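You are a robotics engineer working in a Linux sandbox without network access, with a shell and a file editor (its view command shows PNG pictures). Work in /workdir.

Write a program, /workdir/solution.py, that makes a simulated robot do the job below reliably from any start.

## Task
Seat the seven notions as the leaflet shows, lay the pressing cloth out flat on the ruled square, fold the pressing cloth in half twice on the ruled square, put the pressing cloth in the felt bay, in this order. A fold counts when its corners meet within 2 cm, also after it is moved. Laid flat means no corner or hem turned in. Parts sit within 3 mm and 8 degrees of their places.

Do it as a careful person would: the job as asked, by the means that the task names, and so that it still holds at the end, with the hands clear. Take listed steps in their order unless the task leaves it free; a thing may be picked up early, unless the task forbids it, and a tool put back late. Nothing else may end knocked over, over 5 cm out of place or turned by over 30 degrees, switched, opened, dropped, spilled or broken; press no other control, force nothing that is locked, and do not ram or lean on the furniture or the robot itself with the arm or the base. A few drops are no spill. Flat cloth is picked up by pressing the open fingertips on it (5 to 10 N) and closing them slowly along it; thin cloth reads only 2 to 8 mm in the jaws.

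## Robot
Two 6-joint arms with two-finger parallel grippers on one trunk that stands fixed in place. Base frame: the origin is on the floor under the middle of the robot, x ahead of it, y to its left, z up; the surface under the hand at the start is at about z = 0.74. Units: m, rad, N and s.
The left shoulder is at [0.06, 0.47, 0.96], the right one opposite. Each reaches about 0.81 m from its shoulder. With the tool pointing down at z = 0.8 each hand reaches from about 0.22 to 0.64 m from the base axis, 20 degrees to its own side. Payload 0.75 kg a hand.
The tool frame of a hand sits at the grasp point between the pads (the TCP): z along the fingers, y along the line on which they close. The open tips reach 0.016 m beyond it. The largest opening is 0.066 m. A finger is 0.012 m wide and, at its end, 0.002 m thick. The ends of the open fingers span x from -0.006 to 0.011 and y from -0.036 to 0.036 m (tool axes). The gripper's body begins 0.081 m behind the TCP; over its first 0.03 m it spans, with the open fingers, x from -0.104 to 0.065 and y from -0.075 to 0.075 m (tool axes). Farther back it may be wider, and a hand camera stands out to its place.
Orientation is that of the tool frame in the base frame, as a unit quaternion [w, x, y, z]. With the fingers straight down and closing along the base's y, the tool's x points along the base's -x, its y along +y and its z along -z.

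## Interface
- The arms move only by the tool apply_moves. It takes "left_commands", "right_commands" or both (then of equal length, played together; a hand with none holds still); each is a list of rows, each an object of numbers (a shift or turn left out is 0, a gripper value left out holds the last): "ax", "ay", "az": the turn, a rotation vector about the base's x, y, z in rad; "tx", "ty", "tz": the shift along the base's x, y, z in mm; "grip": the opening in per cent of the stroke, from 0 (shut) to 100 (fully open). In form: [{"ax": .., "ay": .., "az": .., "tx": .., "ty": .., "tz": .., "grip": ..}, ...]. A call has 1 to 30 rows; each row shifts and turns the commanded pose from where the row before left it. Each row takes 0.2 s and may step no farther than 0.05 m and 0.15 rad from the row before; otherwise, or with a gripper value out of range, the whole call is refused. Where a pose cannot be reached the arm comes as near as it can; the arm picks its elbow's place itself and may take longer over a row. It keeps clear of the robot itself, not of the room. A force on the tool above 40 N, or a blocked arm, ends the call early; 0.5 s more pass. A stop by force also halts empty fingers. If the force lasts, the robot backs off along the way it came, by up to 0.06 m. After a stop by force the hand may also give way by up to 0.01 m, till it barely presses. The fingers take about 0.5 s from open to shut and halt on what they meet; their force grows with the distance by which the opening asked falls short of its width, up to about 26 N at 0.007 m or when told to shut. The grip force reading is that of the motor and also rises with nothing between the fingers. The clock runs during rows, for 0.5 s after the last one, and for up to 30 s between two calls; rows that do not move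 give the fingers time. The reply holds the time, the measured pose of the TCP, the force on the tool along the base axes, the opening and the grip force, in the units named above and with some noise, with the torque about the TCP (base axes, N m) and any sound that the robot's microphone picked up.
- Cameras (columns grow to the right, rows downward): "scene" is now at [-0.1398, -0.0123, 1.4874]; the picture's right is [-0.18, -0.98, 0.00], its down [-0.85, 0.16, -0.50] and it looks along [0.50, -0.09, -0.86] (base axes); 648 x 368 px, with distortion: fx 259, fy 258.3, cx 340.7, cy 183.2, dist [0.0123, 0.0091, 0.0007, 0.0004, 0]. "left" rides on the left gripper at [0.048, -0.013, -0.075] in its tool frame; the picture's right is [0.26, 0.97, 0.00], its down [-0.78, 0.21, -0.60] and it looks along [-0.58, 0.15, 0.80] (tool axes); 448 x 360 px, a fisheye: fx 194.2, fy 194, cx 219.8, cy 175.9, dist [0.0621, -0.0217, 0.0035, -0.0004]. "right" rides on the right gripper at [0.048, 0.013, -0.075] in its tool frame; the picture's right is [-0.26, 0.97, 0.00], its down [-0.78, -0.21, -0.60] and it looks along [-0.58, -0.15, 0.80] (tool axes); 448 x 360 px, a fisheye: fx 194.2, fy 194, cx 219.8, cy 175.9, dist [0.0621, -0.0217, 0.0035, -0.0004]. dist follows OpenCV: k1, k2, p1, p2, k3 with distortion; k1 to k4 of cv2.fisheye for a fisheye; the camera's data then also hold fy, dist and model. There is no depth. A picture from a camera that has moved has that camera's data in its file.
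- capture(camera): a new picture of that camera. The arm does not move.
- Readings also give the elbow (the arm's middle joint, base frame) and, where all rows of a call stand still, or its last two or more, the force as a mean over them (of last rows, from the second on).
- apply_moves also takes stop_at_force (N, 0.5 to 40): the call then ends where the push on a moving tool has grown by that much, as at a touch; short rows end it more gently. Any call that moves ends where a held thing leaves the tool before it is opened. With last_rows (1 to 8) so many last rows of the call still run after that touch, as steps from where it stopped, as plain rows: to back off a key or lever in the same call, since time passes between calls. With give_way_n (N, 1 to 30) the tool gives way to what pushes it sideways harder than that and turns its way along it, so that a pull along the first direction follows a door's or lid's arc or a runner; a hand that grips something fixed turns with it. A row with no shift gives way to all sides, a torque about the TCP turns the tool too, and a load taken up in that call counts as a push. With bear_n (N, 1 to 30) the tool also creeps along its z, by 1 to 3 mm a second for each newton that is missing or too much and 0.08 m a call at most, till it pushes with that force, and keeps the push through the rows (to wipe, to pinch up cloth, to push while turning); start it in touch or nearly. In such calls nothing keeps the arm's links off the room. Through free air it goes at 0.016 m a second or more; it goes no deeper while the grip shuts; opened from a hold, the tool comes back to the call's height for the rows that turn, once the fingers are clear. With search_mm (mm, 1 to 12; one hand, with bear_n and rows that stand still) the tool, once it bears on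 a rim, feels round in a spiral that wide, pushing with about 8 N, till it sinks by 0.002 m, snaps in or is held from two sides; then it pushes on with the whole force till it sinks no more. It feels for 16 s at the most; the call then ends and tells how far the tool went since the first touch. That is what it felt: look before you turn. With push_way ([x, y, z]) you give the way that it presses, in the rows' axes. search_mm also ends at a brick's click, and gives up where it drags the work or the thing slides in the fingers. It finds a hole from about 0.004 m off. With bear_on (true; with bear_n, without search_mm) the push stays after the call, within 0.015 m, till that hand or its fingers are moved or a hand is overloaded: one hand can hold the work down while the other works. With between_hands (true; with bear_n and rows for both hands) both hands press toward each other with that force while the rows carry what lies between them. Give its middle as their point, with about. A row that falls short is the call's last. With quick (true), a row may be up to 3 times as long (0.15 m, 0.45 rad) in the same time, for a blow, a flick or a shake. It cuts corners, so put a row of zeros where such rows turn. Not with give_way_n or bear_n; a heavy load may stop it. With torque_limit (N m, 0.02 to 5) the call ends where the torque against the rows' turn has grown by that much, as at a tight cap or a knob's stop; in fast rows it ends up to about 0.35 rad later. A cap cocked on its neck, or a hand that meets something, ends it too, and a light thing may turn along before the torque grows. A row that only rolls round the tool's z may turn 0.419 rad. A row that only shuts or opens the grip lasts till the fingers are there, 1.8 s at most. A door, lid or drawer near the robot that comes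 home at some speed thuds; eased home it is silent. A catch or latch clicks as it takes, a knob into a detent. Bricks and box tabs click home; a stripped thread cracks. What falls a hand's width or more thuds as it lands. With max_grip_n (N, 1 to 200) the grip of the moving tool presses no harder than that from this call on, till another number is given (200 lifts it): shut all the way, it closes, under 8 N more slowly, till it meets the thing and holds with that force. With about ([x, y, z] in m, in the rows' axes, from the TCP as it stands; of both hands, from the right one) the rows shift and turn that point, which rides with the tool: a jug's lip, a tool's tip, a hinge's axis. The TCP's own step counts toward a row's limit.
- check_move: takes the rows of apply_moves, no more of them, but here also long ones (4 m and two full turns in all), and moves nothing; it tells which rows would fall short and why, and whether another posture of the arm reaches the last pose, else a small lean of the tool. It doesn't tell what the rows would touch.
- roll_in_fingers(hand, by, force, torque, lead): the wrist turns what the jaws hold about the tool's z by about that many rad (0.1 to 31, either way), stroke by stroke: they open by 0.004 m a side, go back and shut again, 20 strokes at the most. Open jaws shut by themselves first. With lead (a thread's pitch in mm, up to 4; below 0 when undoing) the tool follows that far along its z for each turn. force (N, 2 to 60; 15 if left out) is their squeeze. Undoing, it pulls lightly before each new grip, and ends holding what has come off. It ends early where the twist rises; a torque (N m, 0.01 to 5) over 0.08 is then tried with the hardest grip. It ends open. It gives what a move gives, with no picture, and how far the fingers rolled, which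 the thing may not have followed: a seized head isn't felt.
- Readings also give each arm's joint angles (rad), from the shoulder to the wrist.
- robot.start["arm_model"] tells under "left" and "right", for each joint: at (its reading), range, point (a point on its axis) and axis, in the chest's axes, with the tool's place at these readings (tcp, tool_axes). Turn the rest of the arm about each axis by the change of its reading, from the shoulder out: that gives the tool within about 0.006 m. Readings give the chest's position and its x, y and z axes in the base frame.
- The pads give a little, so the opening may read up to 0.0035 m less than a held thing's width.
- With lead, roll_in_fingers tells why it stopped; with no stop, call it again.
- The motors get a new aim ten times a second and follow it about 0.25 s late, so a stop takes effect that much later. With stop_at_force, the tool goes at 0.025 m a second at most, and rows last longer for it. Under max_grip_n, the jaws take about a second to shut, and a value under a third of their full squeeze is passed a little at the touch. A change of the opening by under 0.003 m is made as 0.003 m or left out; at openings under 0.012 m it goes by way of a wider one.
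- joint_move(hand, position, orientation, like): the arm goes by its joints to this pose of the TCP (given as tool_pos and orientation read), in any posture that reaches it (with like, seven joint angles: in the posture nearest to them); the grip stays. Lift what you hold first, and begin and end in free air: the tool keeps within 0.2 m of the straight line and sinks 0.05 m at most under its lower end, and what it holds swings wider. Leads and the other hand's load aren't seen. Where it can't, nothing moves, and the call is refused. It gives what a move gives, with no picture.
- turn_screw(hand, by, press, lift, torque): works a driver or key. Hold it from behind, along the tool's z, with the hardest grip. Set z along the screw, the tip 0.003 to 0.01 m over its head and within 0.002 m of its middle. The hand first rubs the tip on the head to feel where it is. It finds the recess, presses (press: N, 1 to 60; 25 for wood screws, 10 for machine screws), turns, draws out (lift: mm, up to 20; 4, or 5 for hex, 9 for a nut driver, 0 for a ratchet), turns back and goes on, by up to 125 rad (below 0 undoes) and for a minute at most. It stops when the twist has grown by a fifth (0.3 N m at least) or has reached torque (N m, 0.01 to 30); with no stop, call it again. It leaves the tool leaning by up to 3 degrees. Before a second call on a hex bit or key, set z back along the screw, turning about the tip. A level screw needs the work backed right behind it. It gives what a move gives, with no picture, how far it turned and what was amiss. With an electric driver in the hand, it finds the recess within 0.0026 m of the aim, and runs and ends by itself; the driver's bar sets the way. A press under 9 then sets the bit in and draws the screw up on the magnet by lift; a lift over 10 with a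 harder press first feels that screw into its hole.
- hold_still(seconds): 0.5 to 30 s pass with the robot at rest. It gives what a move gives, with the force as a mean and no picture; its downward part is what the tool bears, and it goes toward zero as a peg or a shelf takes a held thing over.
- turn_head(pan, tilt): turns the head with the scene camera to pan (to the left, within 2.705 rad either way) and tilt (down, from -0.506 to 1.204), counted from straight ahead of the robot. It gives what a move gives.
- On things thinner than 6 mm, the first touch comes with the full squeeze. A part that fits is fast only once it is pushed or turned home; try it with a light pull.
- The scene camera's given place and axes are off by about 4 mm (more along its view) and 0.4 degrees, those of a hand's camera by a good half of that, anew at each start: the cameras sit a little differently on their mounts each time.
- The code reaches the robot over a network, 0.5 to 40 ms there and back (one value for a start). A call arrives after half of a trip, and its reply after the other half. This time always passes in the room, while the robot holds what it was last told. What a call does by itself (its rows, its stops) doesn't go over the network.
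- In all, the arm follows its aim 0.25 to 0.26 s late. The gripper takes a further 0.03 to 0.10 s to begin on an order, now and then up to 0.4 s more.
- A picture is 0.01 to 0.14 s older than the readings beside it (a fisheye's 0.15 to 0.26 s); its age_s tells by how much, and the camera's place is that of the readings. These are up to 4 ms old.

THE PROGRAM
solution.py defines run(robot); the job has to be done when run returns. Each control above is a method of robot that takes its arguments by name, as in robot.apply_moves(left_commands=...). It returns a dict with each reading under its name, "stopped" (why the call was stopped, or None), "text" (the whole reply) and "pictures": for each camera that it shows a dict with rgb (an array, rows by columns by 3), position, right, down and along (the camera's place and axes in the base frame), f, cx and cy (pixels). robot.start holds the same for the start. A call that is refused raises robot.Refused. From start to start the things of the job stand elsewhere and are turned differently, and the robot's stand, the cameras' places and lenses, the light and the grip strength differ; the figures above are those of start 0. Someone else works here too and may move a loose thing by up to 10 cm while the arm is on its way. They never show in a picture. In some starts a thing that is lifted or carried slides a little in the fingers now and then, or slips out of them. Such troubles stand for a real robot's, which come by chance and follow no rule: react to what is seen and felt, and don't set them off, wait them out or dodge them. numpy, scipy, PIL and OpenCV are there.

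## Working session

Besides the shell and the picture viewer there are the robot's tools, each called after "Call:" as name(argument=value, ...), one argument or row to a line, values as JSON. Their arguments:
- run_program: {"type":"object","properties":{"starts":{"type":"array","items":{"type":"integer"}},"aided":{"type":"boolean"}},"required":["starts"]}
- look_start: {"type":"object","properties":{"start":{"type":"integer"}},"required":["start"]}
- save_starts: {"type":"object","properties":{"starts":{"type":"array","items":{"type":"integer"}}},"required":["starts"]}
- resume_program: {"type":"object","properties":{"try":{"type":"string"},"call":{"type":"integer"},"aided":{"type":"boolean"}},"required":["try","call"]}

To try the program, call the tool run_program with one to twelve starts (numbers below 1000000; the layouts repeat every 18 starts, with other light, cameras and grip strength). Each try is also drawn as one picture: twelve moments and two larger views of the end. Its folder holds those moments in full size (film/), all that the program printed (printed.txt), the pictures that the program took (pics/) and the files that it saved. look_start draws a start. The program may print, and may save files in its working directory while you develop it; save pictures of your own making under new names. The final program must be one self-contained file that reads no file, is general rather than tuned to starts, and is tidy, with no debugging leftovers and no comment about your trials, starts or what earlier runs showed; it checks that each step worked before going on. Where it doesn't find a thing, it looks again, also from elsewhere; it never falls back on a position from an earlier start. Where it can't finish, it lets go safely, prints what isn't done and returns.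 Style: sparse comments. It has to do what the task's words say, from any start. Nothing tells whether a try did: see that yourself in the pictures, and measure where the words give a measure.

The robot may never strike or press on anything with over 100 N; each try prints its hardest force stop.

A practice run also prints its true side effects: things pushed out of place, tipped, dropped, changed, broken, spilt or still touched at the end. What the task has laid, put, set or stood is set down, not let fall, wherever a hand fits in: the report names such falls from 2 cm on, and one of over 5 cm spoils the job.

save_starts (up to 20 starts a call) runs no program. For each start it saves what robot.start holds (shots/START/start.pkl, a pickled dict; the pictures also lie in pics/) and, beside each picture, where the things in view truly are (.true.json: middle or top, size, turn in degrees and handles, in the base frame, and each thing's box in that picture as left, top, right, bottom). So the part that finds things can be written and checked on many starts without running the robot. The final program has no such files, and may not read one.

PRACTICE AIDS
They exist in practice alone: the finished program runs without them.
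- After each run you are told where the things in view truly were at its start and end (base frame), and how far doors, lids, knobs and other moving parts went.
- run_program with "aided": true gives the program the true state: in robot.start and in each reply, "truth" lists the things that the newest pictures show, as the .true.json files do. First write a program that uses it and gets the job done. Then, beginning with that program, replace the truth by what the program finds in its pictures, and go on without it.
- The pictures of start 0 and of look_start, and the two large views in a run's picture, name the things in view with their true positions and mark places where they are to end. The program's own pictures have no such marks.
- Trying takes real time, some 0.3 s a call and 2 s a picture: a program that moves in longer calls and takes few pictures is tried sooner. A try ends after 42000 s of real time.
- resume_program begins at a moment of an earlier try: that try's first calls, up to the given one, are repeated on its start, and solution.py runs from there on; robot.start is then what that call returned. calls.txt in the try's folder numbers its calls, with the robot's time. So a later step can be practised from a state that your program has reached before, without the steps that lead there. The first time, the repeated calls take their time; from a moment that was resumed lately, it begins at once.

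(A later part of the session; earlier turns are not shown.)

View /workdir/view/a.png

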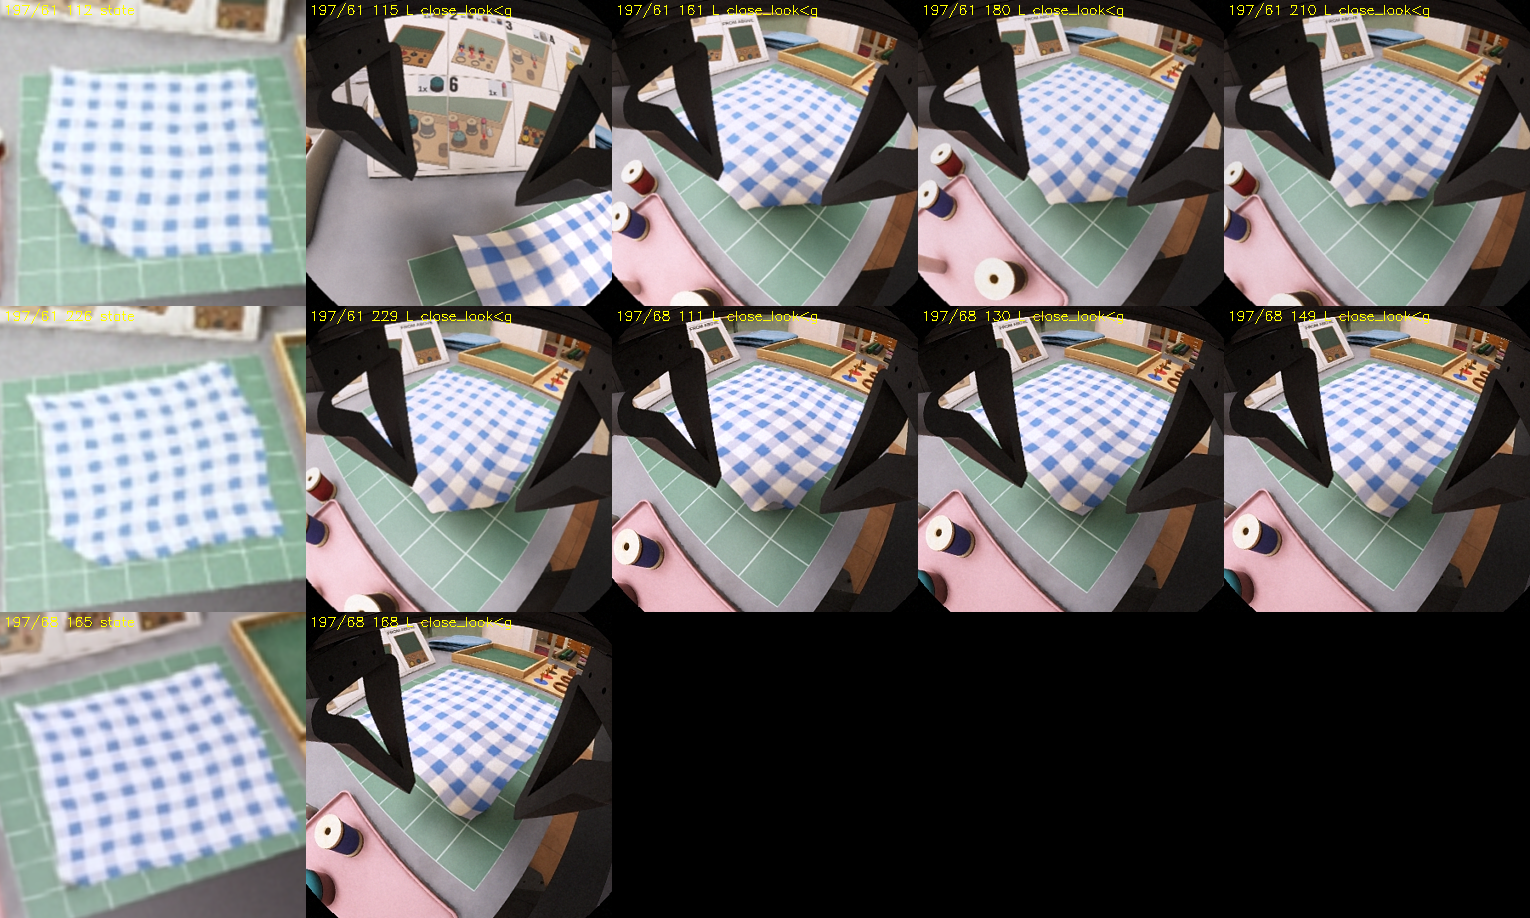

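```bash
cd /workdir && cat t_flat.py; cat > t_ang.py <<'E'
from dev import *
import os
for r in sorted(glob.glob('runs/19[0-47]_start*')):
    r=os.path.basename(r); L,S=pickle.load(open(f'runs/{r}/log.pkl','rb'))
    if not S: continue
    free=S[max(S)]['room'][1]; out=[]
    for v in views(r):
        t=v.truth.get('pressing cloth')
        if v.fisheye or not t or t['lies_open']<0.75 or (r<'197' and 0) or len(out)>2: continue
        c=ClothMap(v,v.mat,free=free); C=c.sheet()
        out.append(f"{t['lies_open']} {c.area/0.09:.2f} "+' '.join(f"{np.degrees(np.arccos(k.hems[0]@k.hems[1])):.0f}/{1e3*k.short:.0f}/{1e6*k.missing:.0f}" for k in C))
    print(r[:3],r[9:],' | '.join(out[:1]+out[1:][-1:]))
E
python3 t_ang.py
```

```text
import re,glob,sys,numpy as np
f=lambda a:str(np.round(a).astype(int).tolist()).replace(' ','')
n=lambda v:np.linalg.norm(v[...,:2],axis=-1)
for d in sorted(glob.glob(f'runs/{sys.argv[1]}_*')):
    L=open(d+'/log.txt').read().split('\n'); acts=''
    for i,l in enumerate(L):
        m=re.match(r'\d+ (sweep_out|draw_out|square_up True|close_look \(.*?\], (.*?)\)|stretch\w*)',l)
        if m: acts+=' '+(m[2].replace(', ','/') if m[2] else m[1][:2])
        if re.match(r'== call \d+ t \S+ flat',l) and '[[' in L[i+1]:
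            F=np.array(eval(L[i+1].split(' top')[0])); print(d[5:8],d[14:],l.split()[2],f(n(F-np.roll(F,-1,0))),'diag',f(n(F[:2]-F[2:])),'z',f(F[:,2]),'top',L[i+1].split('top')[1].split()[0],acts); acts=''
190 51 0.97 0.96 93/13/209 94/3/11 103/0/50 79/2/4 | 0.92 0.91 88/15/241 92/5/52 90/-2/16 88/-8/2
191 51 0.86 0.87 95/20/430 104/14/450 90/7/1078 84/-8/14 | 0.86 0.87 95/20/394 104/15/461 90/5/1091 85/-9/18
192 51 0.97 0.99 94/19/412 96/1/2 86/3/43 87/-3/14 | 0.97 0.99 94/19/423 96/1/0 85/6/65 86/-2/14
193 51 0.95 0.95 94/19/394 97/2/4 100/9/218 83/-2/20 | 0.95 0.95 94/19/398 96/2/14 101/9/209 83/-2/29
194 54 1.0 0.97 90/21/452 100/-4/2 93/2/18 86/-12/16 | 1.0 0.98 85/10/146 100/-3/4 92/3/32 86/-8/11
194 55 0.98 0.94 98/14/256 95/2/11 92/2/11 89/-6/14 | 0.92 0.89 75/14/214 97/-1/14 92/4/29 93/-9/4
194 56 0.76 0.74 105/-20/263 114/9/169 108/2/94 90/-2/20 | 0.96 0.93 82/10/128 97/0/32 93/2/29 91/-7/7
194 57 0.82 0.78 77/-2/135 116/8/214 105/-4/45 102/-7/18 | 0.99 0.94 90/7/74 97/-2/9 97/-2/20 88/-6/4
194 58 1.0 0.97 92/19/360 97/-1/14 92/2/4 88/-10/18 | 1.0 0.98 91/9/81 97/-1/11 93/2/11 88/-10/20
194 59 0.98 0.99 94/17/308 98/-3/0 92/1/0 88/-8/18 | 0.95 0.94 80/14/248 98/-2/7 90/4/29 91/-12/14
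194 60 1.0 0.97 94/17/320 96/-0/0 90/2/38 84/1/7 | 1.0 0.98 89/9/94 96/-0/11 89/4/45 85/-1/0
194 61 0.99 0.97 91/19/382 95/1/0 90/13/551 90/11/758 | 1.0 0.98 82/15/270 94/3/7 91/5/38 88/-11/0
194 63 0.98 0.96 88/24/563 105/10/122 94/2/61 89/-4/2 | 0.96 0.95 80/13/207 106/8/117 92/3/16 92/-3/14
194 64 0.99 0.95 92/20/387 97/-1/4 95/0/4 86/-3/2 | 1.0 0.96 84/12/182 97/-1/4 92/2/22 88/-10/14
194 65 0.8 0.79 90/11/925 90/27/972 100/5/56 95/4/25 | 0.83 0.83 97/-2/18 94/-7/43 102/5/43 94/3/40
197 57 0.97 0.92 96/16/263 97/-2/0 99/-5/83 87/-4/9 | 0.87 0.82 92/9/110 99/-2/7 97/-1/58 91/-9/4
197 58 0.98 0.97 90/21/421 95/2/9 92/2/14 88/-7/0 | 0.97 0.95 81/11/126 96/0/9 91/3/27 92/-11/0
197 61 0.94 0.91 123/8/205 97/0/0 84/12/162 90/20/1408 | 0.93 0.90 127/5/270 98/-0/2 90/6/112 90/14/806
197 66 0.76 0.74 88/-7/407 90/0/0 117/-6/14 90/34/2968 | 0.94 0.92 75/19/367 94/-0/4 92/1/16 95/-8/20
197 67 0.76 0.74 48/25/439 115/9/203 96/28/770 90/40/3157 | 0.83 0.81 95/14/281 100/-0/0 98/0/4 85/-7/9
197 68 0.99 0.98 91/21/430 97/1/7 94/1/50 86/-7/14 | 1.0 0.99 82/14/266 98/0/7 90/3/29 87/-7/18
```

```bash
cd /workdir && python3 - <<'E'
import re,glob,numpy as np
rows=[]
for f in sorted(glob.glob('runs/18[2-9]_*/log.txt')+glob.glob('runs/19[47]_*/log.txt')):
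    S=None;k=0
    for l in open(f):
        m=re.search(r'true \[(.*?)\] \[(.*?)\]',l)
        if m: S=[float(x) for x in m[2].split()]
        m=re.match(r'\d+ close_look \(\[(-?\d+), (-?\d+)\], (-?\d+), (\d+)\)',l)
        if m and S and int(m[1])<0<int(m[2]): rows.append((int(S[0]+S[1])//2,k,int(m[3]),int(m[4]))); k+=1
        if ' flat' in l: break
print(' '.join('%d:%d/%d/%d'%r for r in sorted(rows)))
E
```

```text
264:0/20/234 275:1/25/278 278:0/13/132 278:0/21/343 278:1/13/137 278:2/11/113 279:0/14/270 279:0/16/147 279:0/18/277 279:0/19/356 279:0/20/271 279:2/10/112 280:0/14/137 280:1/14/182 280:2/12/121 281:0/17/177 281:0/17/242 281:0/20/361 281:0/21/347 281:3/12/158 282:0/19/377 283:0/16/198 283:1/18/179 283:1/19/197 284:3/10/101 285:2/11/132 285:2/15/173 287:1/9/80 288:4/12/161 289:1/13/136 290:2/9/86 291:1/8/79 291:1/16/55 292:1/10/102 292:1/12/158 293:1/9/116 293:2/11/147 293:2/13/66 294:3/16/12 295:1/9/116 295:1/9/119
```

```bash
cd /workdir && python3 - <<'E'
p='src/g_cloth.py'; s=open(p).read()
s=s.replace("if corner.short > (0.007, 0.011, 0.012, 0.013)[int(swept[i])]:","if corner.short > (0.01 if swept[i] else 0.007) and corner.missing > (50e-6, 140e-6, 170e-6, 200e-6)[swept[i]]:")
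s=s.replace("swept, slides = np.zeros(4), 0","swept, slides = [0] * 4, 0")
a=s.index("def pull_square"); b=s.index("def smooth")
open('pull_square.txt','w').write(s[a:b]); s=s[:a]+s[b:]
s=s.replace('''-0.02], 0.025)
    for _ in range(3):
        pair =''','''-0.02], 0.025)
    if cloth.area > 0.72 * CLOTH ** 2:
        rig.folded_side = None
    for _ in range(3):
        pair =''')
open(p,'w').write(s)
p='src/d_cloth_sight.py'; s=open(p).read()
s=s.replace("        return self.measured(Corner(p, hems))\n","        return self.measured(Corner(p, hems)) if hems[0] @ hems[1] > -0.37 else None\n")
open(p,'w').write(s)
p='src/h_fold.py'; s=open(p).read()
s=s.replace("WIDTH = 0.042","WIDTH = 0.035").replace("gather(self.rig, self.poses, self.WIDTH, 8.0)","gather(self.rig, self.poses, self.WIDTH, 6.0)")
open(p,'w').write(s)
p='src/g_cloth.py'; s=open(p).read()
s=s.replace('''def gather(rig, poses, width, load=6.5, pace=0.006):''','''def gather(rig, poses, width, load):''').replace("/ pace) + 1","/ 0.006) + 1")
s=s.replace('''    press(rig, poses, dict.fromkeys(poses, width), load)
    for _ in range(6):''','''    press(rig, poses, dict.fromkeys(poses, width), load)
    rig.pause()
    for _ in range(6):''')
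open(p,'w').write(s)
E
./p.sh e70.py '' 'Q=dict(brief=1,cloth=1,rounds=2,taut=1)'
```

```text
(no output)
```

Call:
run_program(
  starts=[57,58,59,61,65,66,67,68,69,70,71,74],
  aided=true,
)

```text
start 57: the program ran to its end; ended at 523 s after 273 calls; force stops 0; side effects: none; picture: runs/198_start57/film.png
truly, at the start (base frame, m): blue cotton reel middle [0.334, 0.115, 0.764], turned -46.0 degrees; red cotton reel middle [0.315, 0.236, 0.764], turned -20.0 degrees; black cotton reel middle [0.345, 0.179, 0.764], turned -22.0 degrees; tailors thimble middle [0.392, 0.263, 0.755], turned -48.0 degrees; round tape measure middle [0.455, 0.065, 0.751], turned -150.0 degrees; little pincushion middle [0.266, 0.125, 0.763], turned 104.0 degrees; chalk pen middle [0.252, 0.062, 0.776], turned -48.0 degrees; pressing cloth middle [0.52, 0.241, 0.756], its own corners [[0.473, 0.346, 0.741], [0.46, 0.2, 0.74], [0.578, 0.187, 0.741], [0.589, 0.336, 0.741]], 30% lying open; ruled square top [0.4, -0.18, 0.74], turned -90.0 degrees; felt bay top [0.475, -0.515, 0.748], turned -90.0 degrees; pink notions tray middle [0.312, 0.165, 0.746], turned -90.0 degrees; leaflet middle [0.701, -0.163, 0.873], turned -93.0 degrees; wooden fitting tray middle [0.41, -0.515, 0.758], turned -90.0 degrees
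truly, at the end (base frame, m): blue cotton reel middle [0.334, 0.115, 0.764], turned -46.0 degrees; red cotton reel middle [0.315, 0.236, 0.764], turned -20.0 degrees; black cotton reel middle [0.345, 0.179, 0.764], turned -22.0 degrees; tailors thimble middle [0.392, 0.263, 0.755], turned -48.0 degrees; round tape measure middle [0.44, 0.045, 0.751], turned -171.0 degrees; little pincushion middle [0.266, 0.125, 0.763], turned 104.0 degrees; chalk pen middle [0.252, 0.062, 0.776], turned -48.0 degrees; pressing cloth middle [0.476, -0.495, 0.751], its own corners [[0.562, -0.428, 0.753], [0.557, -0.437, 0.749], [0.555, -0.436, 0.753], [0.559, -0.437, 0.752]], 26% lying open; ruled square top [0.4, -0.18, 0.74], turned -90.0 degrees; felt bay top [0.475, -0.515, 0.748], turned -90.0 degrees; wooden fitting tray middle [0.41, -0.515, 0.758], turned -90.0 degrees; pink notions tray middle [0.312, 0.165, 0.746], turned -90.0 degrees
37 seated 0.3 | 135 flat 0.99 | 158 f1 [3, 11] | 170 turn [4, 12] | 220 f2 [12] | 236 q [16] | 248 q [10] | 273 stowed [11]

start 58: the program ran to its end; ended at 550 s after 285 calls; force stops 0; side effects: none; picture: runs/198_start58/film.png
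truly, at the start (base frame, m): blue cotton reel middle [0.434, 0.161, 0.764], turned 82.0 degrees; red cotton reel middle [0.382, 0.104, 0.764], turned 111.0 degrees; black cotton reel middle [0.446, 0.226, 0.764], turned 150.0 degrees; tailors thimble middle [0.295, 0.111, 0.755], turned 57.0 degrees; round tape measure middle [0.352, 0.318, 0.755], turned 94.0 degrees; little pincushion middle [0.322, 0.226, 0.763], turned 37.0 degrees; chalk pen middle [0.349, 0.177, 0.776], turned -177.0 degrees; pressing cloth middle [0.57, 0.291, 0.756], its own corners [[0.523, 0.396, 0.741], [0.51, 0.25, 0.74], [0.628, 0.237, 0.741], [0.639, 0.386, 0.741]], 30% lying open; ruled square top [0.45, -0.13, 0.74], turned -90.0 degrees; felt bay top [0.525, -0.465, 0.748], turned -90.0 degrees; pink notions tray middle [0.375, 0.215, 0.746], turned -90.0 degrees
truly, at the end (base frame, m): blue cotton reel middle [0.434, 0.161, 0.764], turned 82.0 degrees; red cotton reel middle [0.382, 0.104, 0.764], turned 111.0 degrees; black cotton reel middle [0.446, 0.226, 0.764], turned 150.0 degrees; tailors thimble middle [0.295, 0.111, 0.755], turned 57.0 degrees; round tape measure middle [0.352, 0.318, 0.755], turned 94.0 degrees; little pincushion middle [0.322, 0.226, 0.763], turned 37.0 degrees; chalk pen middle [0.349, 0.177, 0.776], turned -177.0 degrees; pressing cloth middle [0.522, -0.444, 0.751], its own corners [[0.605, -0.373, 0.749], [0.6, -0.381, 0.749], [0.6, -0.383, 0.755], [0.596, -0.382, 0.753]], 27% lying open; ruled square top [0.45, -0.13, 0.74], turned -90.0 degrees; felt bay top [0.525, -0.465, 0.748], turned -90.0 degrees; wooden fitting tray middle [0.46, -0.465, 0.758], turned -90.0 degrees; pink notions tray middle [0.375, 0.215, 0.746], turned -90.0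 degrees
32 seated 0.3 | 142 flat 1.0 | 165 f1 [5, 8] | 177 turn [5, 10] | 230 f2 [17] | 247 q [14] | 261 q [7] | 285 stowed [13]

start 59: the program ran to its end; ended at 488 s after 264 calls; force stops 0; side effects: none; picture: runs/198_start59/film.png
truly, at the start (base frame, m): blue cotton reel middle [0.321, 0.177, 0.764], turned 115.0 degrees; red cotton reel middle [0.451, 0.204, 0.76], turned -140.0 degrees; black cotton reel middle [0.346, 0.337, 0.764], turned -41.0 degrees; tailors thimble middle [0.394, 0.249, 0.755], turned -153.0 degrees; round tape measure middle [0.272, 0.31, 0.755], turned -87.0 degrees; little pincushion middle [0.252, 0.217, 0.763], turned -31.0 degrees; chalk pen middle [0.322, 0.259, 0.776], turned -27.0 degrees; pressing cloth middle [0.52, 0.341, 0.756], its own corners [[0.473, 0.446, 0.741], [0.46, 0.3, 0.74], [0.578, 0.287, 0.741], [0.589, 0.436, 0.741]], 30% lying open; ruled square top [0.4, -0.08, 0.74], turned -90.0 degrees; felt bay top [0.475, -0.415, 0.748], turned -90.0 degrees; pink notions tray middle [0.316, 0.232, 0.746], turned -87.0 degrees; patched orange t-shirt middle [0.756, 0.321, 0.778], its own corners (two of the hem, then the upper outer ends) [[0.786, 0.298, 0.745], [0.728, 0.309, 0.745], [0.661, 0.288, 0.745], [0.806, 0.364, 0.745]], the middle of its top edge [0.721, 0.325, 0.804], 17% lying open; mending basket middle [0.745, 0.315, 0.767], turned -90.0 degrees
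truly, at the end (base frame, m): blue cotton reel middle [0.318, 0.178, 0.764], turned 115.0 degrees; red cotton reel middle [0.448, 0.197, 0.76], turned -148.0 degrees; black cotton reel middle [0.345, 0.337, 0.764], turned -42.0 degrees; tailors thimble middle [0.392, 0.249, 0.755], turned -154.0 degrees; round tape measure middle [0.271, 0.311, 0.755], turned -88.0 degrees; little pincushion middle [0.25, 0.218, 0.763], turned -32.0 degrees; chalk pen middle [0.32, 0.26, 0.776], turned -28.0 degrees; pressing cloth middle [0.485, -0.414, 0.751], its own corners [[0.564, -0.34, 0.749], [0.559, -0.349, 0.749], [0.566, -0.357, 0.752], [0.565, -0.348, 0.752]], 27% lying open; ruled square top [0.4, -0.08, 0.74], turned -90.0 degrees; felt bay top [0.475, -0.415, 0.748], turned -90.0 degrees; wooden fitting tray middle [0.41, -0.415, 0.758], turned -90.0 degrees; pink notions tray middle [0.314, 0.233, 0.746], turned -88.0 degrees; folded blue t-shirt middle [0.705, -0.47, 0.771], turned -89.0 degrees
35 seated 0.3 | 123 flat 0.99 | 146 f1 [5, 6] | 158 turn [4, 6] | 210 f2 [9] | 226 q [12] | 240 q [13] | 264 stowed [17]

start 61: the program ran to its end; ended at 629 s after 334 calls; force stops 0; side effects: none; picture: runs/198_start61/film.png
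truly, at the start (base frame, m): blue cotton reel middle [0.395, 0.175, 0.764], turned -127.0 degrees; red cotton reel middle [0.454, 0.154, 0.76], turned 123.0 degrees; black cotton reel middle [0.283, 0.157, 0.764], turned -37.0 degrees; tailors thimble middle [0.269, 0.211, 0.755], turned -139.0 degrees; round tape measure middle [0.269, 0.373, 0.755], turned -46.0 degrees; little pincushion middle [0.379, 0.358, 0.763], turned 43.0 degrees; chalk pen middle [0.339, 0.217, 0.776], turned 12.0 degrees; pressing cloth middle [0.52, 0.341, 0.756], its own corners [[0.473, 0.446, 0.741], [0.46, 0.3, 0.74], [0.578, 0.287, 0.741], [0.589, 0.436, 0.741]], 30% lying open; ruled square top [0.4, -0.08, 0.74], turned -90.0 degrees; felt bay top [0.475, -0.415, 0.748], turned -90.0 degrees; pink notions tray middle [0.325, 0.265, 0.746], turned -90.0 degrees; patched orange t-shirt middle [0.756, 0.321, 0.778], its own corners (two of the hem, then the upper outer ends) [[0.786, 0.298, 0.745], [0.728, 0.309, 0.745], [0.661, 0.288, 0.745], [0.806, 0.364, 0.745]], the middle of its top edge [0.721, 0.325, 0.804], 17% lying open; mending basket middle [0.745, 0.315, 0.767], turned -90.0 degrees
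truly, at the end (base frame, m): blue cotton reel middle [0.357, 0.19, 0.764], turned -136.0 degrees; red cotton reel middle [0.438, 0.136, 0.76], turned 83.0 degrees; black cotton reel middle [0.26, 0.206, 0.759], turned -110.0 degrees; tailors thimble middle [0.248, 0.24, 0.755], turned -148.0 degrees; round tape measure middle [0.267, 0.401, 0.755], turned -54.0 degrees; little pincushion middle [0.373, 0.372, 0.763], turned 34.0 degrees; chalk pen middle [0.292, 0.255, 0.752], turned 55.0 degrees; pressing cloth middle [0.475, -0.406, 0.751], its own corners [[0.555, -0.338, 0.754], [0.553, -0.344, 0.749], [0.556, -0.35, 0.755], [0.551, -0.348, 0.755]], 27% lying open; ruled square top [0.4, -0.08, 0.74], turned -90.0 degrees; felt bay top [0.475, -0.415, 0.748], turned -90.0 degrees; wooden fitting tray middle [0.41, -0.415, 0.758], turned -90.0 degrees; pink notions tray middle [0.306, 0.288, 0.746], turned -99.0 degrees; folded blue t-shirt middle [0.705, -0.47, 0.771], turned -89.0 degrees
32 seated 0.3 | 191 flat 0.95 | 214 f1 [7, 9] | 225 turn [5, 9] | 281 f2 [13] | 297 q [11] | 310 q [8] | 334 stowed [12]

start 65: the program ran to its end; ended at 316 s after 169 calls; force stops 0; side effects: none; picture: runs/198_start65/film.png
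truly, at the start (base frame, m): blue cotton reel middle [0.467, 0.17, 0.764], turned -87.0 degrees; red cotton reel middle [0.444, 0.345, 0.764], turned 172.0 degrees; black cotton reel middle [0.424, 0.226, 0.764], turned -81.0 degrees; tailors thimble middle [0.491, 0.253, 0.755], turned -68.0 degrees; round tape measure middle [0.346, 0.371, 0.755], turned 33.0 degrees; little pincushion middle [0.397, 0.175, 0.763], turned 92.0 degrees; chalk pen middle [0.521, 0.198, 0.772], turned 148.0 degrees; pressing cloth middle [0.619, 0.341, 0.756], its own corners [[0.573, 0.446, 0.741], [0.56, 0.3, 0.74], [0.677, 0.287, 0.741], [0.689, 0.436, 0.741]], 30% lying open; ruled square top [0.5, -0.08, 0.74], turned -90.0 degrees; felt bay top [0.575, -0.415, 0.748], turned -90.0 degrees; pink notions tray middle [0.412, 0.264, 0.746], turned -87.0 degrees; wooden fitting tray middle [0.51, -0.415, 0.758], turned -90.0 degrees
truly, at the end (base frame, m): blue cotton reel middle [0.467, 0.17, 0.764], turned -87.0 degrees; red cotton reel middle [0.444, 0.345, 0.764], turned 172.0 degrees; black cotton reel middle [0.424, 0.226, 0.764], turned -81.0 degrees; tailors thimble middle [0.491, 0.253, 0.755], turned -68.0 degrees; round tape measure middle [0.346, 0.371, 0.755], turned 33.0 degrees; little pincushion middle [0.397, 0.175, 0.763], turned 92.0 degrees; chalk pen middle [0.519, 0.197, 0.772], turned 146.0 degrees; pressing cloth middle [0.418, -0.125, 0.746], its own corners [[0.318, 0.048, 0.745], [0.362, -0.215, 0.741], [0.495, -0.289, 0.741], [0.562, -0.007, 0.742]], 67% lying open; ruled square top [0.5, -0.08, 0.74], turned -90.0 degrees; felt bay top [0.575, -0.415, 0.748], turned -90.0 degrees; wooden fitting tray middle [0.51, -0.415, 0.758], turned -90.0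 degrees; pink notions tray middle [0.412, 0.264, 0.746], turned -87.0 degrees
36 seated 0.3 | 116 hang NO [70] | 169 flat NO 0.67

start 66: the program ran to its end; ended at 531 s after 288 calls; force stops 0; side effects: none; picture: runs/198_start66/film.png
truly, at the start (base frame, m): blue cotton reel middle [0.375, 0.069, 0.764], turned -90.0 degrees; red cotton reel middle [0.365, 0.268, 0.764], turned -70.0 degrees; black cotton reel middle [0.375, 0.197, 0.764], turned -90.0 degrees; tailors thimble middle [0.325, 0.063, 0.755], turned -112.0 degrees; round tape measure middle [0.258, 0.258, 0.755], turned -13.0 degrees; little pincushion middle [0.294, 0.141, 0.763], turned 36.0 degrees; chalk pen middle [0.43, 0.063, 0.772], turned 117.0 degrees; pressing cloth middle [0.52, 0.241, 0.756], its own corners [[0.473, 0.346, 0.741], [0.46, 0.2, 0.74], [0.578, 0.187, 0.741], [0.589, 0.336, 0.741]], 30% lying open; ruled square top [0.4, -0.18, 0.74], turned -90.0 degrees; felt bay top [0.475, -0.515, 0.748], turned -90.0 degrees; pink notions tray middle [0.325, 0.165, 0.746], turned -90.0 degrees; patched orange t-shirt middle [0.756, 0.221, 0.778], its own corners (two of the hem, then the upper outer ends) [[0.786, 0.198, 0.745], [0.728, 0.209, 0.745], [0.661, 0.188, 0.745], [0.806, 0.264, 0.745]], the middle of its top edge [0.721, 0.225, 0.804], 17% lying open; mending basket middle [0.745, 0.215, 0.767], turned -90.0 degrees; leaflet middle [0.705, -0.216, 0.873], turned -88.0 degrees
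truly, at the end (base frame, m): blue cotton reel middle [0.375, 0.069, 0.764], turned -90.0 degrees; red cotton reel middle [0.365, 0.268, 0.764], turned -70.0 degrees; black cotton reel middle [0.375, 0.197, 0.764], turned -90.0 degrees; tailors thimble middle [0.325, 0.063, 0.755], turned -112.0 degrees; round tape measure middle [0.258, 0.258, 0.755], turned -14.0 degrees; little pincushion middle [0.294, 0.141, 0.763], turned 36.0 degrees; chalk pen middle [0.452, 0.061, 0.748], turned 89.0 degrees; pressing cloth middle [0.472, -0.496, 0.752], its own corners [[0.552, -0.423, 0.755], [0.548, -0.432, 0.749], [0.546, -0.441, 0.768], [0.552, -0.437, 0.753]], 26% lying open; ruled square top [0.4, -0.18, 0.74], turned -90.0 degrees; felt bay top [0.475, -0.515, 0.748], turned -90.0 degrees; wooden fitting tray middle [0.41, -0.515, 0.758], turned -90.0 degrees; pink notions tray middle [0.325, 0.165, 0.746], turned -90.0 degrees
34 seated 0.3 | 129 flat 0.98 | 152 f1 [6, 13] | 164 turn [6, 13] | 218 f2 [22] | 231 q [21] | 244 q [21] | 264 q [20] | 288 stowed [23]

start 67: the program ran to its end; ended at 666 s after 371 calls; force stops 0; side effects: none; picture: runs/198_start67/film.png
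truly, at the start (base frame, m): blue cotton reel middle [0.455, 0.136, 0.76], turned -50.0 degrees; red cotton reel middle [0.359, 0.211, 0.764], turned 135.0 degrees; black cotton reel middle [0.364, 0.159, 0.764], turned -175.0 degrees; tailors thimble middle [0.312, 0.133, 0.755], turned -170.0 degrees; round tape measure middle [0.29, 0.281, 0.755], turned -139.0 degrees; little pincushion middle [0.244, 0.199, 0.763], turned 153.0 degrees; chalk pen middle [0.231, 0.13, 0.776], turned -21.0 degrees; pressing cloth middle [0.52, 0.291, 0.756], its own corners [[0.473, 0.396, 0.741], [0.46, 0.25, 0.74], [0.578, 0.237, 0.741], [0.589, 0.386, 0.741]], 30% lying open; ruled square top [0.4, -0.13, 0.74], turned -90.0 degrees; felt bay top [0.475, -0.465, 0.748], turned -90.0 degrees; pink notions tray middle [0.309, 0.204, 0.746], turned -87.0 degrees; leaflet middle [0.713, -0.093, 0.873], turned -88.0 degrees
truly, at the end (base frame, m): blue cotton reel middle [0.432, 0.099, 0.76], turned -125.0 degrees; red cotton reel middle [0.359, 0.211, 0.764], turned 135.0 degrees; black cotton reel middle [0.364, 0.159, 0.764], turned -175.0 degrees; tailors thimble middle [0.312, 0.133, 0.755], turned -170.0 degrees; round tape measure middle [0.29, 0.281, 0.755], turned -139.0 degrees; little pincushion middle [0.244, 0.199, 0.763], turned 153.0 degrees; chalk pen middle [0.231, 0.13, 0.776], turned -21.0 degrees; pressing cloth middle [0.466, -0.444, 0.752], its own corners [[0.55, -0.386, 0.749], [0.548, -0.39, 0.749], [0.543, -0.386, 0.752], [0.541, -0.399, 0.752]], 26% lying open; ruled square top [0.4, -0.13, 0.74], turned -90.0 degrees; felt bay top [0.475, -0.465, 0.748], turned -90.0 degrees; wooden fitting tray middle [0.41, -0.465, 0.758], turned -90.0 degrees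; pink notions tray middle [0.309, 0.204, 0.746], turned -87.0 degrees
33 seated 0.3 | 152 flat 0.98 | 173 f1 [5, 19] | 183 turn [5, 20] | 229 f2 NO [3, 5] | 280 f2 [20] | 296 q [21] | 310 q [18] | 320 q [19] | 343 q [15] | 371 stowed [16]

start 68: the program ran to its end; ended at 504 s after 266 calls; force stops 0; side effects: none; picture: runs/198_start68/film.png
truly, at the start (base frame, m): blue cotton reel middle [0.342, 0.061, 0.764], turned -137.0 degrees; red cotton reel middle [0.307, 0.25, 0.764], turned -177.0 degrees; black cotton reel middle [0.238, 0.152, 0.764], turned 111.0 degrees; tailors thimble middle [0.436, 0.111, 0.751], turned 168.0 degrees; round tape measure middle [0.253, 0.268, 0.755], turned 0.0 degrees; little pincushion middle [0.327, 0.124, 0.763], turned 93.0 degrees; chalk pen middle [0.319, 0.181, 0.776], turned 94.0 degrees; pressing cloth middle [0.519, 0.241, 0.756], its own corners [[0.473, 0.346, 0.741], [0.46, 0.2, 0.74], [0.578, 0.187, 0.741], [0.589, 0.336, 0.741]], 30% lying open; ruled square top [0.4, -0.18, 0.74], turned -90.0 degrees; felt bay top [0.475, -0.515, 0.748], turned -90.0 degrees; pink notions tray middle [0.313, 0.165, 0.746], turned -93.0 degrees; leaflet middle [0.714, -0.143, 0.873], turned -89.0 degrees
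truly, at the end (base frame, m): blue cotton reel middle [0.342, 0.061, 0.764], turned -137.0 degrees; red cotton reel middle [0.307, 0.25, 0.764], turned -177.0 degrees; black cotton reel middle [0.238, 0.152, 0.764], turned 111.0 degrees; tailors thimble middle [0.42, 0.087, 0.751], turned 133.0 degrees; round tape measure middle [0.253, 0.268, 0.755], turned 0.0 degrees; little pincushion middle [0.327, 0.124, 0.763], turned 93.0 degrees; chalk pen middle [0.319, 0.181, 0.776], turned 94.0 degrees; pressing cloth middle [0.481, -0.51, 0.753], its own corners [[0.563, -0.456, 0.749], [0.555, -0.444, 0.749], [0.567, -0.455, 0.751], [0.562, -0.446, 0.75]], 26% lying open; ruled square top [0.4, -0.18, 0.74], turned -90.0 degrees; felt bay top [0.475, -0.515, 0.748], turned -90.0 degrees; wooden fitting tray middle [0.41, -0.515, 0.758], turned -90.0 degrees; pink notions tray middle [0.313, 0.165, 0.746], turned -93.0 degrees
34 seated 0.3 | 127 flat 0.97 | 150 f1 [2, 7] | 163 turn [2, 8] | 217 f2 [19] | 231 q [17] | 242 q [17] | 266 stowed [16]

start 69: the program ran to its end; ended at 39 s after 32 calls; force stops 0; side effects: none; picture: runs/198_start69/film.png
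truly, at the start (base frame, m): blue cotton reel middle [0.278, 0.15, 0.764], turned 31.0 degrees; red cotton reel middle [0.398, 0.274, 0.764], turned 117.0 degrees; black cotton reel middle [0.455, 0.068, 0.76], turned 137.0 degrees; tailors thimble middle [0.401, 0.071, 0.755], turned 141.0 degrees; round tape measure middle [0.256, 0.274, 0.755], turned 7.0 degrees; little pincushion middle [0.371, 0.196, 0.763], turned 99.0 degrees; chalk pen middle [0.309, 0.085, 0.776], turned -94.0 degrees; pressing cloth middle [0.52, 0.241, 0.756], its own corners [[0.473, 0.346, 0.741], [0.46, 0.2, 0.74], [0.578, 0.187, 0.741], [0.589, 0.336, 0.741]], 30% lying open; ruled square top [0.4, -0.18, 0.74], turned -90.0 degrees; felt bay top [0.475, -0.515, 0.748], turned -90.0 degrees; pink notions tray middle [0.325, 0.165, 0.746], turned -90.0 degrees
truly, at the end (base frame, m): blue cotton reel middle [0.278, 0.15, 0.764], turned 31.0 degrees; red cotton reel middle [0.398, 0.274, 0.764], turned 117.0 degrees; black cotton reel middle [0.455, 0.068, 0.76], turned 137.0 degrees; tailors thimble middle [0.401, 0.071, 0.755], turned 141.0 degrees; round tape measure middle [0.256, 0.274, 0.755], turned 7.0 degrees; little pincushion middle [0.371, 0.196, 0.763], turned 99.0 degrees; chalk pen middle [0.309, 0.085, 0.776], turned -94.0 degrees; pressing cloth middle [0.52, 0.241, 0.756], its own corners [[0.473, 0.346, 0.741], [0.46, 0.2, 0.74], [0.578, 0.187, 0.741], [0.589, 0.336, 0.741]], 30% lying open; ruled square top [0.4, -0.18, 0.74], turned -90.0 degrees; felt bay top [0.475, -0.515, 0.748], turned -90.0 degrees; wooden fitting tray middle [0.41, -0.515, 0.758], turned -90.0 degrees; leaflet middle [0.726, -0.188, 0.873], turned -89.0 degrees; pink notions tray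 middle [0.325, 0.165, 0.746], turned -90.0 degrees; folded blue t-shirt middle [0.705, -0.57, 0.771], turned -89.0 degrees

FAILED the right camera could not be matched to the ruled square

start 70: the program ran to its end; ended at 580 s after 308 calls; force stops 0; side effects: none; picture: runs/198_start70/film.png
truly, at the start (base frame, m): blue cotton reel middle [0.319, 0.243, 0.764], turned -175.0 degrees; red cotton reel middle [0.39, 0.304, 0.764], turned -32.0 degrees; black cotton reel middle [0.325, 0.3, 0.764], turned -154.0 degrees; tailors thimble middle [0.264, 0.108, 0.755], turned -133.0 degrees; round tape measure middle [0.259, 0.304, 0.755], turned 174.0 degrees; little pincushion middle [0.331, 0.128, 0.763], turned 88.0 degrees; chalk pen middle [0.237, 0.204, 0.776], turned -127.0 degrees; pressing cloth middle [0.52, 0.291, 0.756], its own corners [[0.473, 0.396, 0.741], [0.46, 0.25, 0.74], [0.578, 0.237, 0.741], [0.589, 0.386, 0.741]], 30% lying open; ruled square top [0.4, -0.13, 0.74], turned -90.0 degrees; felt bay top [0.475, -0.465, 0.748], turned -90.0 degrees; pink notions tray middle [0.321, 0.198, 0.746], turned -87.0 degrees
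truly, at the end (base frame, m): blue cotton reel middle [0.319, 0.243, 0.764], turned -175.0 degrees; red cotton reel middle [0.39, 0.304, 0.764], turned -32.0 degrees; black cotton reel middle [0.325, 0.3, 0.764], turned -154.0 degrees; tailors thimble middle [0.264, 0.108, 0.755], turned -133.0 degrees; round tape measure middle [0.259, 0.304, 0.755], turned 174.0 degrees; little pincushion middle [0.331, 0.128, 0.763], turned 88.0 degrees; chalk pen middle [0.237, 0.204, 0.776], turned -127.0 degrees; pressing cloth middle [0.479, -0.458, 0.752], its own corners [[0.564, -0.403, 0.751], [0.558, -0.399, 0.749], [0.566, -0.405, 0.753], [0.562, -0.394, 0.75]], 27% lying open; ruled square top [0.4, -0.13, 0.74], turned -90.0 degrees; felt bay top [0.475, -0.465, 0.748], turned -90.0 degrees; wooden fitting tray middle [0.41, -0.465, 0.758], turned -90.0 degrees; pink notions tray middle [0.321, 0.198, 0.746], turned -87.0 degrees; folded blue t-shirt middle [0.705, -0.52, 0.771], turned -89.0 degrees
35 seated 0.3 | 144 flat 0.94 | 167 f1 [3, 8] | 177 turn [3, 10] | 231 f2 [9] | 245 q [7] | 259 q [6] | 284 q [7] | 308 stowed [12]

start 71: the program ran to its end; ended at 627 s after 324 calls; force stops 0; side effects: none; picture: runs/198_start71/film.png
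truly, at the start (base frame, m): blue cotton reel middle [0.385, 0.188, 0.764], turned 110.0 degrees; red cotton reel middle [0.277, 0.371, 0.764], turned 90.0 degrees; black cotton reel middle [0.454, 0.225, 0.76], turned 147.0 degrees; tailors thimble middle [0.255, 0.185, 0.755], turned -153.0 degrees; round tape measure middle [0.245, 0.268, 0.755], turned 57.0 degrees; little pincushion middle [0.319, 0.274, 0.763], turned -179.0 degrees; chalk pen middle [0.33, 0.333, 0.776], turned -173.0 degrees; pressing cloth middle [0.519, 0.341, 0.756], its own corners [[0.473, 0.446, 0.741], [0.46, 0.3, 0.74], [0.577, 0.287, 0.741], [0.589, 0.436, 0.741]], 30% lying open; ruled square top [0.4, -0.08, 0.74], turned -90.0 degrees; felt bay top [0.475, -0.415, 0.748], turned -90.0 degrees; pink notions tray middle [0.311, 0.295, 0.746], turned -87.0 degrees; patched orange t-shirt middle [0.756, 0.321, 0.778], its own corners (two of the hem, then the upper outer ends) [[0.786, 0.298, 0.745], [0.728, 0.309, 0.745], [0.661, 0.289, 0.745], [0.806, 0.364, 0.745]], the middle of its top edge [0.721, 0.325, 0.804], 17% lying open; mending basket middle [0.745, 0.315, 0.767], turned -90.0 degrees
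truly, at the end (base frame, m): blue cotton reel middle [0.385, 0.188, 0.764], turned 110.0 degrees; red cotton reel middle [0.277, 0.371, 0.764], turned 90.0 degrees; black cotton reel middle [0.445, 0.21, 0.76], turned 122.0 degrees; tailors thimble middle [0.255, 0.185, 0.755], turned -153.0 degrees; round tape measure middle [0.245, 0.268, 0.755], turned 57.0 degrees; little pincushion middle [0.319, 0.274, 0.763], turned -179.0 degrees; chalk pen middle [0.33, 0.333, 0.776], turned -173.0 degrees; pressing cloth middle [0.495, -0.041, 0.744], its own corners [[0.563, -0.114, 0.742], [0.531, -0.083, 0.74], [0.564, -0.108, 0.755], [0.57, -0.11, 0.742]], 27% lying open; ruled square top [0.4, -0.08, 0.74], turned -90.0 degrees; felt bay top [0.475, -0.415, 0.748], turned -90.0 degrees; wooden fitting tray middle [0.41, -0.415, 0.758], turned -90.0 degrees; pink notions tray middle [0.311, 0.295, 0.746], turned -87.0 degrees; folded blue t-shirt middle [0.705, -0.469, 0.771], turned -89.0 degrees
35 seated 0.3 | 127 flat NO 0.83 | 238 flat 0.97 | 261 f1 [2, 45] | 271 turn [1, 44] | 324 f2 NO [47]

start 74: the program ran to its end; ended at 534 s after 279 calls; force stops 0; side effects: none; picture: runs/198_start74/film.png
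truly, at the start (base frame, m): blue cotton reel middle [0.503, 0.128, 0.76], turned -159.0 degrees; red cotton reel middle [0.417, 0.14, 0.764], turned 53.0 degrees; black cotton reel middle [0.287, 0.176, 0.764], turned 87.0 degrees; tailors thimble middle [0.336, 0.159, 0.755], turned -97.0 degrees; round tape measure middle [0.391, 0.29, 0.755], turned 160.0 degrees; little pincushion middle [0.298, 0.286, 0.763], turned 33.0 degrees; chalk pen middle [0.301, 0.13, 0.776], turned -168.0 degrees; pressing cloth middle [0.569, 0.291, 0.756], its own corners [[0.523, 0.396, 0.741], [0.51, 0.25, 0.74], [0.628, 0.237, 0.741], [0.639, 0.386, 0.741]], 30% lying open; ruled square top [0.45, -0.13, 0.74], turned -90.0 degrees; felt bay top [0.525, -0.465, 0.748], turned -90.0 degrees; pink notions tray middle [0.361, 0.234, 0.746], turned -92.0 degrees; wooden fitting tray middle [0.46, -0.465, 0.758], turned -90.0 degrees
truly, at the end (base frame, m): blue cotton reel middle [0.486, 0.096, 0.76], turned 134.0 degrees; red cotton reel middle [0.416, 0.14, 0.764], turned 55.0 degrees; black cotton reel middle [0.287, 0.176, 0.764], turned 87.0 degrees; tailors thimble middle [0.336, 0.159, 0.755], turned -97.0 degrees; round tape measure middle [0.391, 0.29, 0.755], turned 160.0 degrees; little pincushion middle [0.298, 0.286, 0.763], turned 33.0 degrees; chalk pen middle [0.301, 0.13, 0.776], turned -168.0 degrees; pressing cloth middle [0.526, -0.452, 0.752], its own corners [[0.609, -0.388, 0.754], [0.606, -0.392, 0.749], [0.599, -0.385, 0.752], [0.6, -0.382, 0.75]], 26% lying open; ruled square top [0.45, -0.13, 0.74], turned -90.0 degrees; felt bay top [0.525, -0.465, 0.748], turned -90.0 degrees; wooden fitting tray middle [0.46, -0.465, 0.758], turned -90.0 degrees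; pink notions tray middle [0.361, 0.234, 0.746], turned -92.0 degrees
35 seated 0.3 | 137 flat 0.98 | 159 f1 [6, 12] | 171 turn [6, 11] | 226 f2 [14] | 241 q [12] | 254 q [14] | 279 stowed [11]
```

```bash
cd /workdir; cat src/c_mat.py; head -c 600 runs/198_start69/log.txt; ls runs/198_start69/pics | grep png | tr '\n' ' '; python3 - <<'E'
from dev import *
F=sorted(glob.glob('runs/198_start69/pics/*right.png'))
show('a',montage([cv2.imread(f)[::-1,::-1,::-1].copy() for f in F[:6]],6,0.6))
E
```

```text
MAT = np.array([0.36, 0.38])
MAT_COLOUR = np.array([0.81, 1.0, 0.89])
MAT_LINES = joined([segment(*(np.array([[t, -0.5, 0], [t, 0.5, 0]])[:, order] * np.r_[MAT, 1]), 32)
                    for t in np.arange(-3, 4) / 8 for order in ([0, 1, 2], [1, 0, 2])])


def ruled_lines(rgb, size=7):
    """Where a picture is green, and how strongly pale lines stand out on that green."""
    smooth = blur(rgb, 0.8)
    ground = cv2.morphologyEx(smooth, cv2.MORPH_OPEN, np.ones((size, size), np.uint8))
    r, g, b = np.moveaxis(ground, -1, 0)
    green = ((g > 1.02 * r) & (g > 1.02 * b) & (2 * g > 1.1 * (r + b)) & (g > 60) & (r > 0.55 * g)).astype(np.float32)
    return green, (smooth[..., 0] - r) / (g + 20) * cv2.erode(green, np.ones((3, 3), np.uint8))


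def along_ridges(ridges):
    return lambda uv: ndimage.gaussian_filter1d(sample(ridges, uv), 1.5, axis=1)


def find_mat(view):
    green, ridges = ruled_lines(view.rgb, 5)
    plan = Plan((0.0, 0.95), (-0.7, 0.5), 0.004)
    seen = plan.draw(view, green)
    lines = blur(np.clip(plan.draw(view, ridges) / 0.05, 0, 1), 1.0)
    stencil = Plan((-0.26, 0.261), (-0.26, 0.261), 0.004)
    best = (0, None)
    for yaw in np.radians(np.arange(-30, 31, 2)):
        local = flat_pose(0, 0, yaw).local(stencil.points)[..., :2] / MAT
        edge = np.abs(local).max(-1)
        area = np.where(edge < 0.5, 1, -1.0 * (edge < 0.55)).astype(np.float32)
        ruled = ((np.abs(wrap(local, 1 / 8)).min(-1) < 0.01) & (edge < 0.48)).astype(np.float32)
        rating = cv2.filter2D(seen, -1, area, borderType=0) + cv2.filter2D(lines, -1, ruled, borderType=0)
        _, top, _, place = cv2.minMaxLoc(rating)
        if top > best[0]:
            best = (top, np.r_[plan.point(place)[:2], yaw])
    if best[0] < 3000:
        return None
    points, along = MAT_LINES

    def curves(x):
        mat = flat_pose(*(best[1] + x))
        return view.project(mat(points)), view.project(mat(points + 1e-4 * along))

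    fit = Fit(curves, along_ridges(ridges), [0.01, 0.01, 0.05], [4, 3, 2], least=0.015)
    return flat_pose(*(best[1] + fit.x)) if np.isfinite(fit.miss).sum() > 120 else None


def fit_on_mat(view, mat, pivot, spread, spans, start=None):
    """The twist about the pivot that brings a view's camera into line with the mat's ruling."""
    points, along = mat(MAT_LINES[0]), MAT_LINES[1] @ mat.R.T
    hold = Pose(pivot, np.eye(3))
    mount = hold.inverse() * view.pose

    def curves(x):
        moved = view.placed(hold.nudged(x) * mount)
        return moved.project(points), moved.project(points + 1e-4 * along)

    if not hasattr(view, "ridges"):
        view.green, view.ridges = ruled_lines(view.rgb, 7 if view.fisheye else 5)
    fit = Fit(curves, along_ridges(view.ridges), spread, spans, start, least=0.03 if view.fisheye else 0.015)
    fit.view = view.placed(hold.nudged(fit.x) * mount)
    return fit


def first_fit_on_mat(view, mat, pivot):
    """As fit_on_mat, for an arm that may be several degrees off."""
    view.green, view.ridges = ruled_lines(view.rgb)
    near = blur(np.clip(view.ridges / 0.1, 0, 1), 3)
    cells = (np.array(list(itertools.product(range(-5, 5), range(-5, 5)))) + 0.5) / 8
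    centres, inside = mat(np.c_[cells * MAT, np.zeros(len(cells))]), np.abs(cells).max(1) < 0.5
    hold, points = Pose(pivot, np.eye(3)), mat(MAT_LINES[0])
    mount = hold.inverse() * view.pose

    def on_green(moved):
        return sample(view.green, moved.project(centres)) @ np.where(inside, 1, -1)

    def rating(x):
        moved = view.placed(hold.nudged(x) * mount)
        return sample(near, moved.project(points)).sum() + on_green(moved)

    shifts = [np.zeros(3)] + [0.012 * heading(a) for a in np.arange(4) * np.pi / 2]
    starts = [np.r_[shift, np.radians(angles)] for shift in shifts
              for angles in itertools.product(np.arange(-9, 10, 3), repeat=3)]
    fits = [fit_on_mat(view, mat, pivot, [0.015] * 3 + [0.1] * 3, [12, 8, 5, 3, 2], x)
            for x in sorted(starts, key=rating)[-8:]]
    return max(fits, key=lambda fit: fit.good.sum() + 5 * on_green(fit.view) - 4 * (length(fit.x[:3]) / 0.008) ** 2)


def look_on_mat(rig, arm):
    """A picture whose camera is placed by the mat's ruling, from which the arm learns too."""
    view = rig.look(arm)
    fit = fit_on_mat(view, rig.mat, arm.pose.p, [0.004] * 3 + [0.02] * 3, [10, 6, 3, 2])
    fit.view.sure = fit.good.sum() > 70 and fit.good.sum() > 0.7 * np.isfinite(fit.miss).sum()
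    if not fit.view.sure:
        view.sure = False
        return view
    arm.learn(fit.x, fit.info)
    return fit.view


def white_balance(view, mat):
    cells = (np.array(list(itertools.product(range(-4, 4), repeat=2))) + 0.5) / 8
    uv = view.project(mat(np.c_[cells * MAT, np.zeros(len(cells))]))
    colour = np.median(sample(view.rgb, uv)[sample(view.green, uv) > 0.9], 0)
    return MAT_COLOUR * colour[1] / colour


def calibrate_scene(rig):
    for pan, tilt in ((-0.1, 0.9), (-0.25, 1.0), (0.1, 1.0), (-0.1, 0.75)):
        rig.take(rig.robot.turn_head(pan=pan, tilt=tilt))
        rig.pause()
        view = rig.scene()
        rig.mat = find_mat(view)
        if rig.mat is not None:
            fit = fit_on_mat(view, rig.mat, view.pose.p, [0.005, 0.005, 0.008] + [0.007] * 3, [3, 2, 2])
            rig.scene_fix = fit.view.pose * view.pose.inverse()
            rig.gains["scene"] = white_balance(fit.view, rig.mat)
            return fit.view
    raise Failed("the ruled square was not found")


def calibrate_arm(rig, arm):
    x, y = rig.mat.p[:2]
    near = np.clip(y + arm.side * 0.1, -0.3, 0.04) if arm.side < 0 else max(y + 0.12, 0.0)
    stations = [(x - 0.06, near, 0.97, -0.5), (x - 0.08, near - 0.03 * arm.side, 0.9, 0.0), (x, near, 0.9, -0.9)]
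    known = 0
    for *p, swing in stations + [(a, b, c + 0.03, d + 0.3) for a, b, c, d in stations]:
        rig.go(arm, arm.over(p, arm.outward(p) - arm.side * swing), width=OPENING, within=0.02)
        if known:
            known += look_on_mat(rig, arm).sure
        else:
            view = rig.look(arm)
            offset = fingers_offset(view)
            if offset is None:
                continue
            view.mount = view.mount.shifted(-offset)
            fit = first_fit_on_mat(view.placed(arm.pose * view.mount), rig.mat, arm.pose.p)
            if fit.good.sum() > 150 and length(fit.x[:3]) < 0.028:
                arm.mount_error, known = offset, 1
                arm.learn(fit.x, fit.info)
                rig.gains[arm.name] = white_balance(fit.view, rig.mat)
        if known == 3:
            return
    raise Failed(f"the {arm.name} camera could not be matched to the ruled square")
Traceback (most recent call last):
  File "solution.py", line 2522, in devrun
    try: body(SPY)
         ~~~~^^^^^
  File "solution.py", line 2694, in body
    try: chain(robot)
         ~~~~~^^^^^^^
  File "solution.py", line 2709, in chain
    rig,L,R=begin(robot); NOTIONS=the_notions(); find_tray(rig,NOTIONS); make_room(rig,NOTIONS)
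            ~~~~~^^^^^^^
  File "solution.py", line 2551, in begin
    rig.park(L,R); calibrate_scene(rig); calibrate_arm(rig,R); rig.park(R); calibrate_arm(rig,L); mark(rig,'calibrated')
                                         ~~~~~~~~~~~~~^^^^^^^
  File "sol000_left.png 000_right.png 000_scene.png 005_scene.png 008_scene.png 011_scene.png 014_right.png 018_right.png 023_right.png 028_right.png 032_right.png 037_right.png 
```

View /workdir/view/a.png

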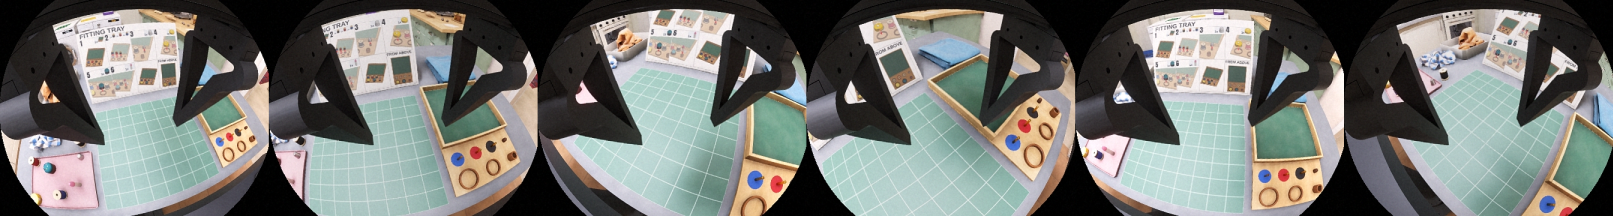

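```bash
cd /workdir && python3 - <<'E'
from dev import *
V=views('198_start69')[:3]; ims=[]
for v in V:
    m=find_mat(v); print(m and (m.p,bearing(m.R[:,0])), np.median(sample(v.rgb,v.project(lattice(np.arange(0.25,0.55,0.01),np.arange(-0.33,-0.03,0.01),[0.74]))),0))
    g,r=ruled_lines(v.rgb,5); ims+=[np.clip(v.rgb,0,255).astype(np.uint8),np.dstack([g*100+np.clip(r*1500,0,150)]*3).astype(np.uint8)]
show('a',montage(ims[:2],2,1.0))
E
ls shots | wc -l; ls shots | tr '\n' ' '
```

```text
None [149.3819 196.5763 193.5593]
None [150.4136 197.5551 194.6323]
(array([ 0.3915, -0.3691,  0.74  ]), np.float64(0.003167950939724031)) [150.3493 198.0607 194.5956]
18
0 1 10 11 12 13 14 15 16 17 2 3 4 5 6 7 8 9 
```

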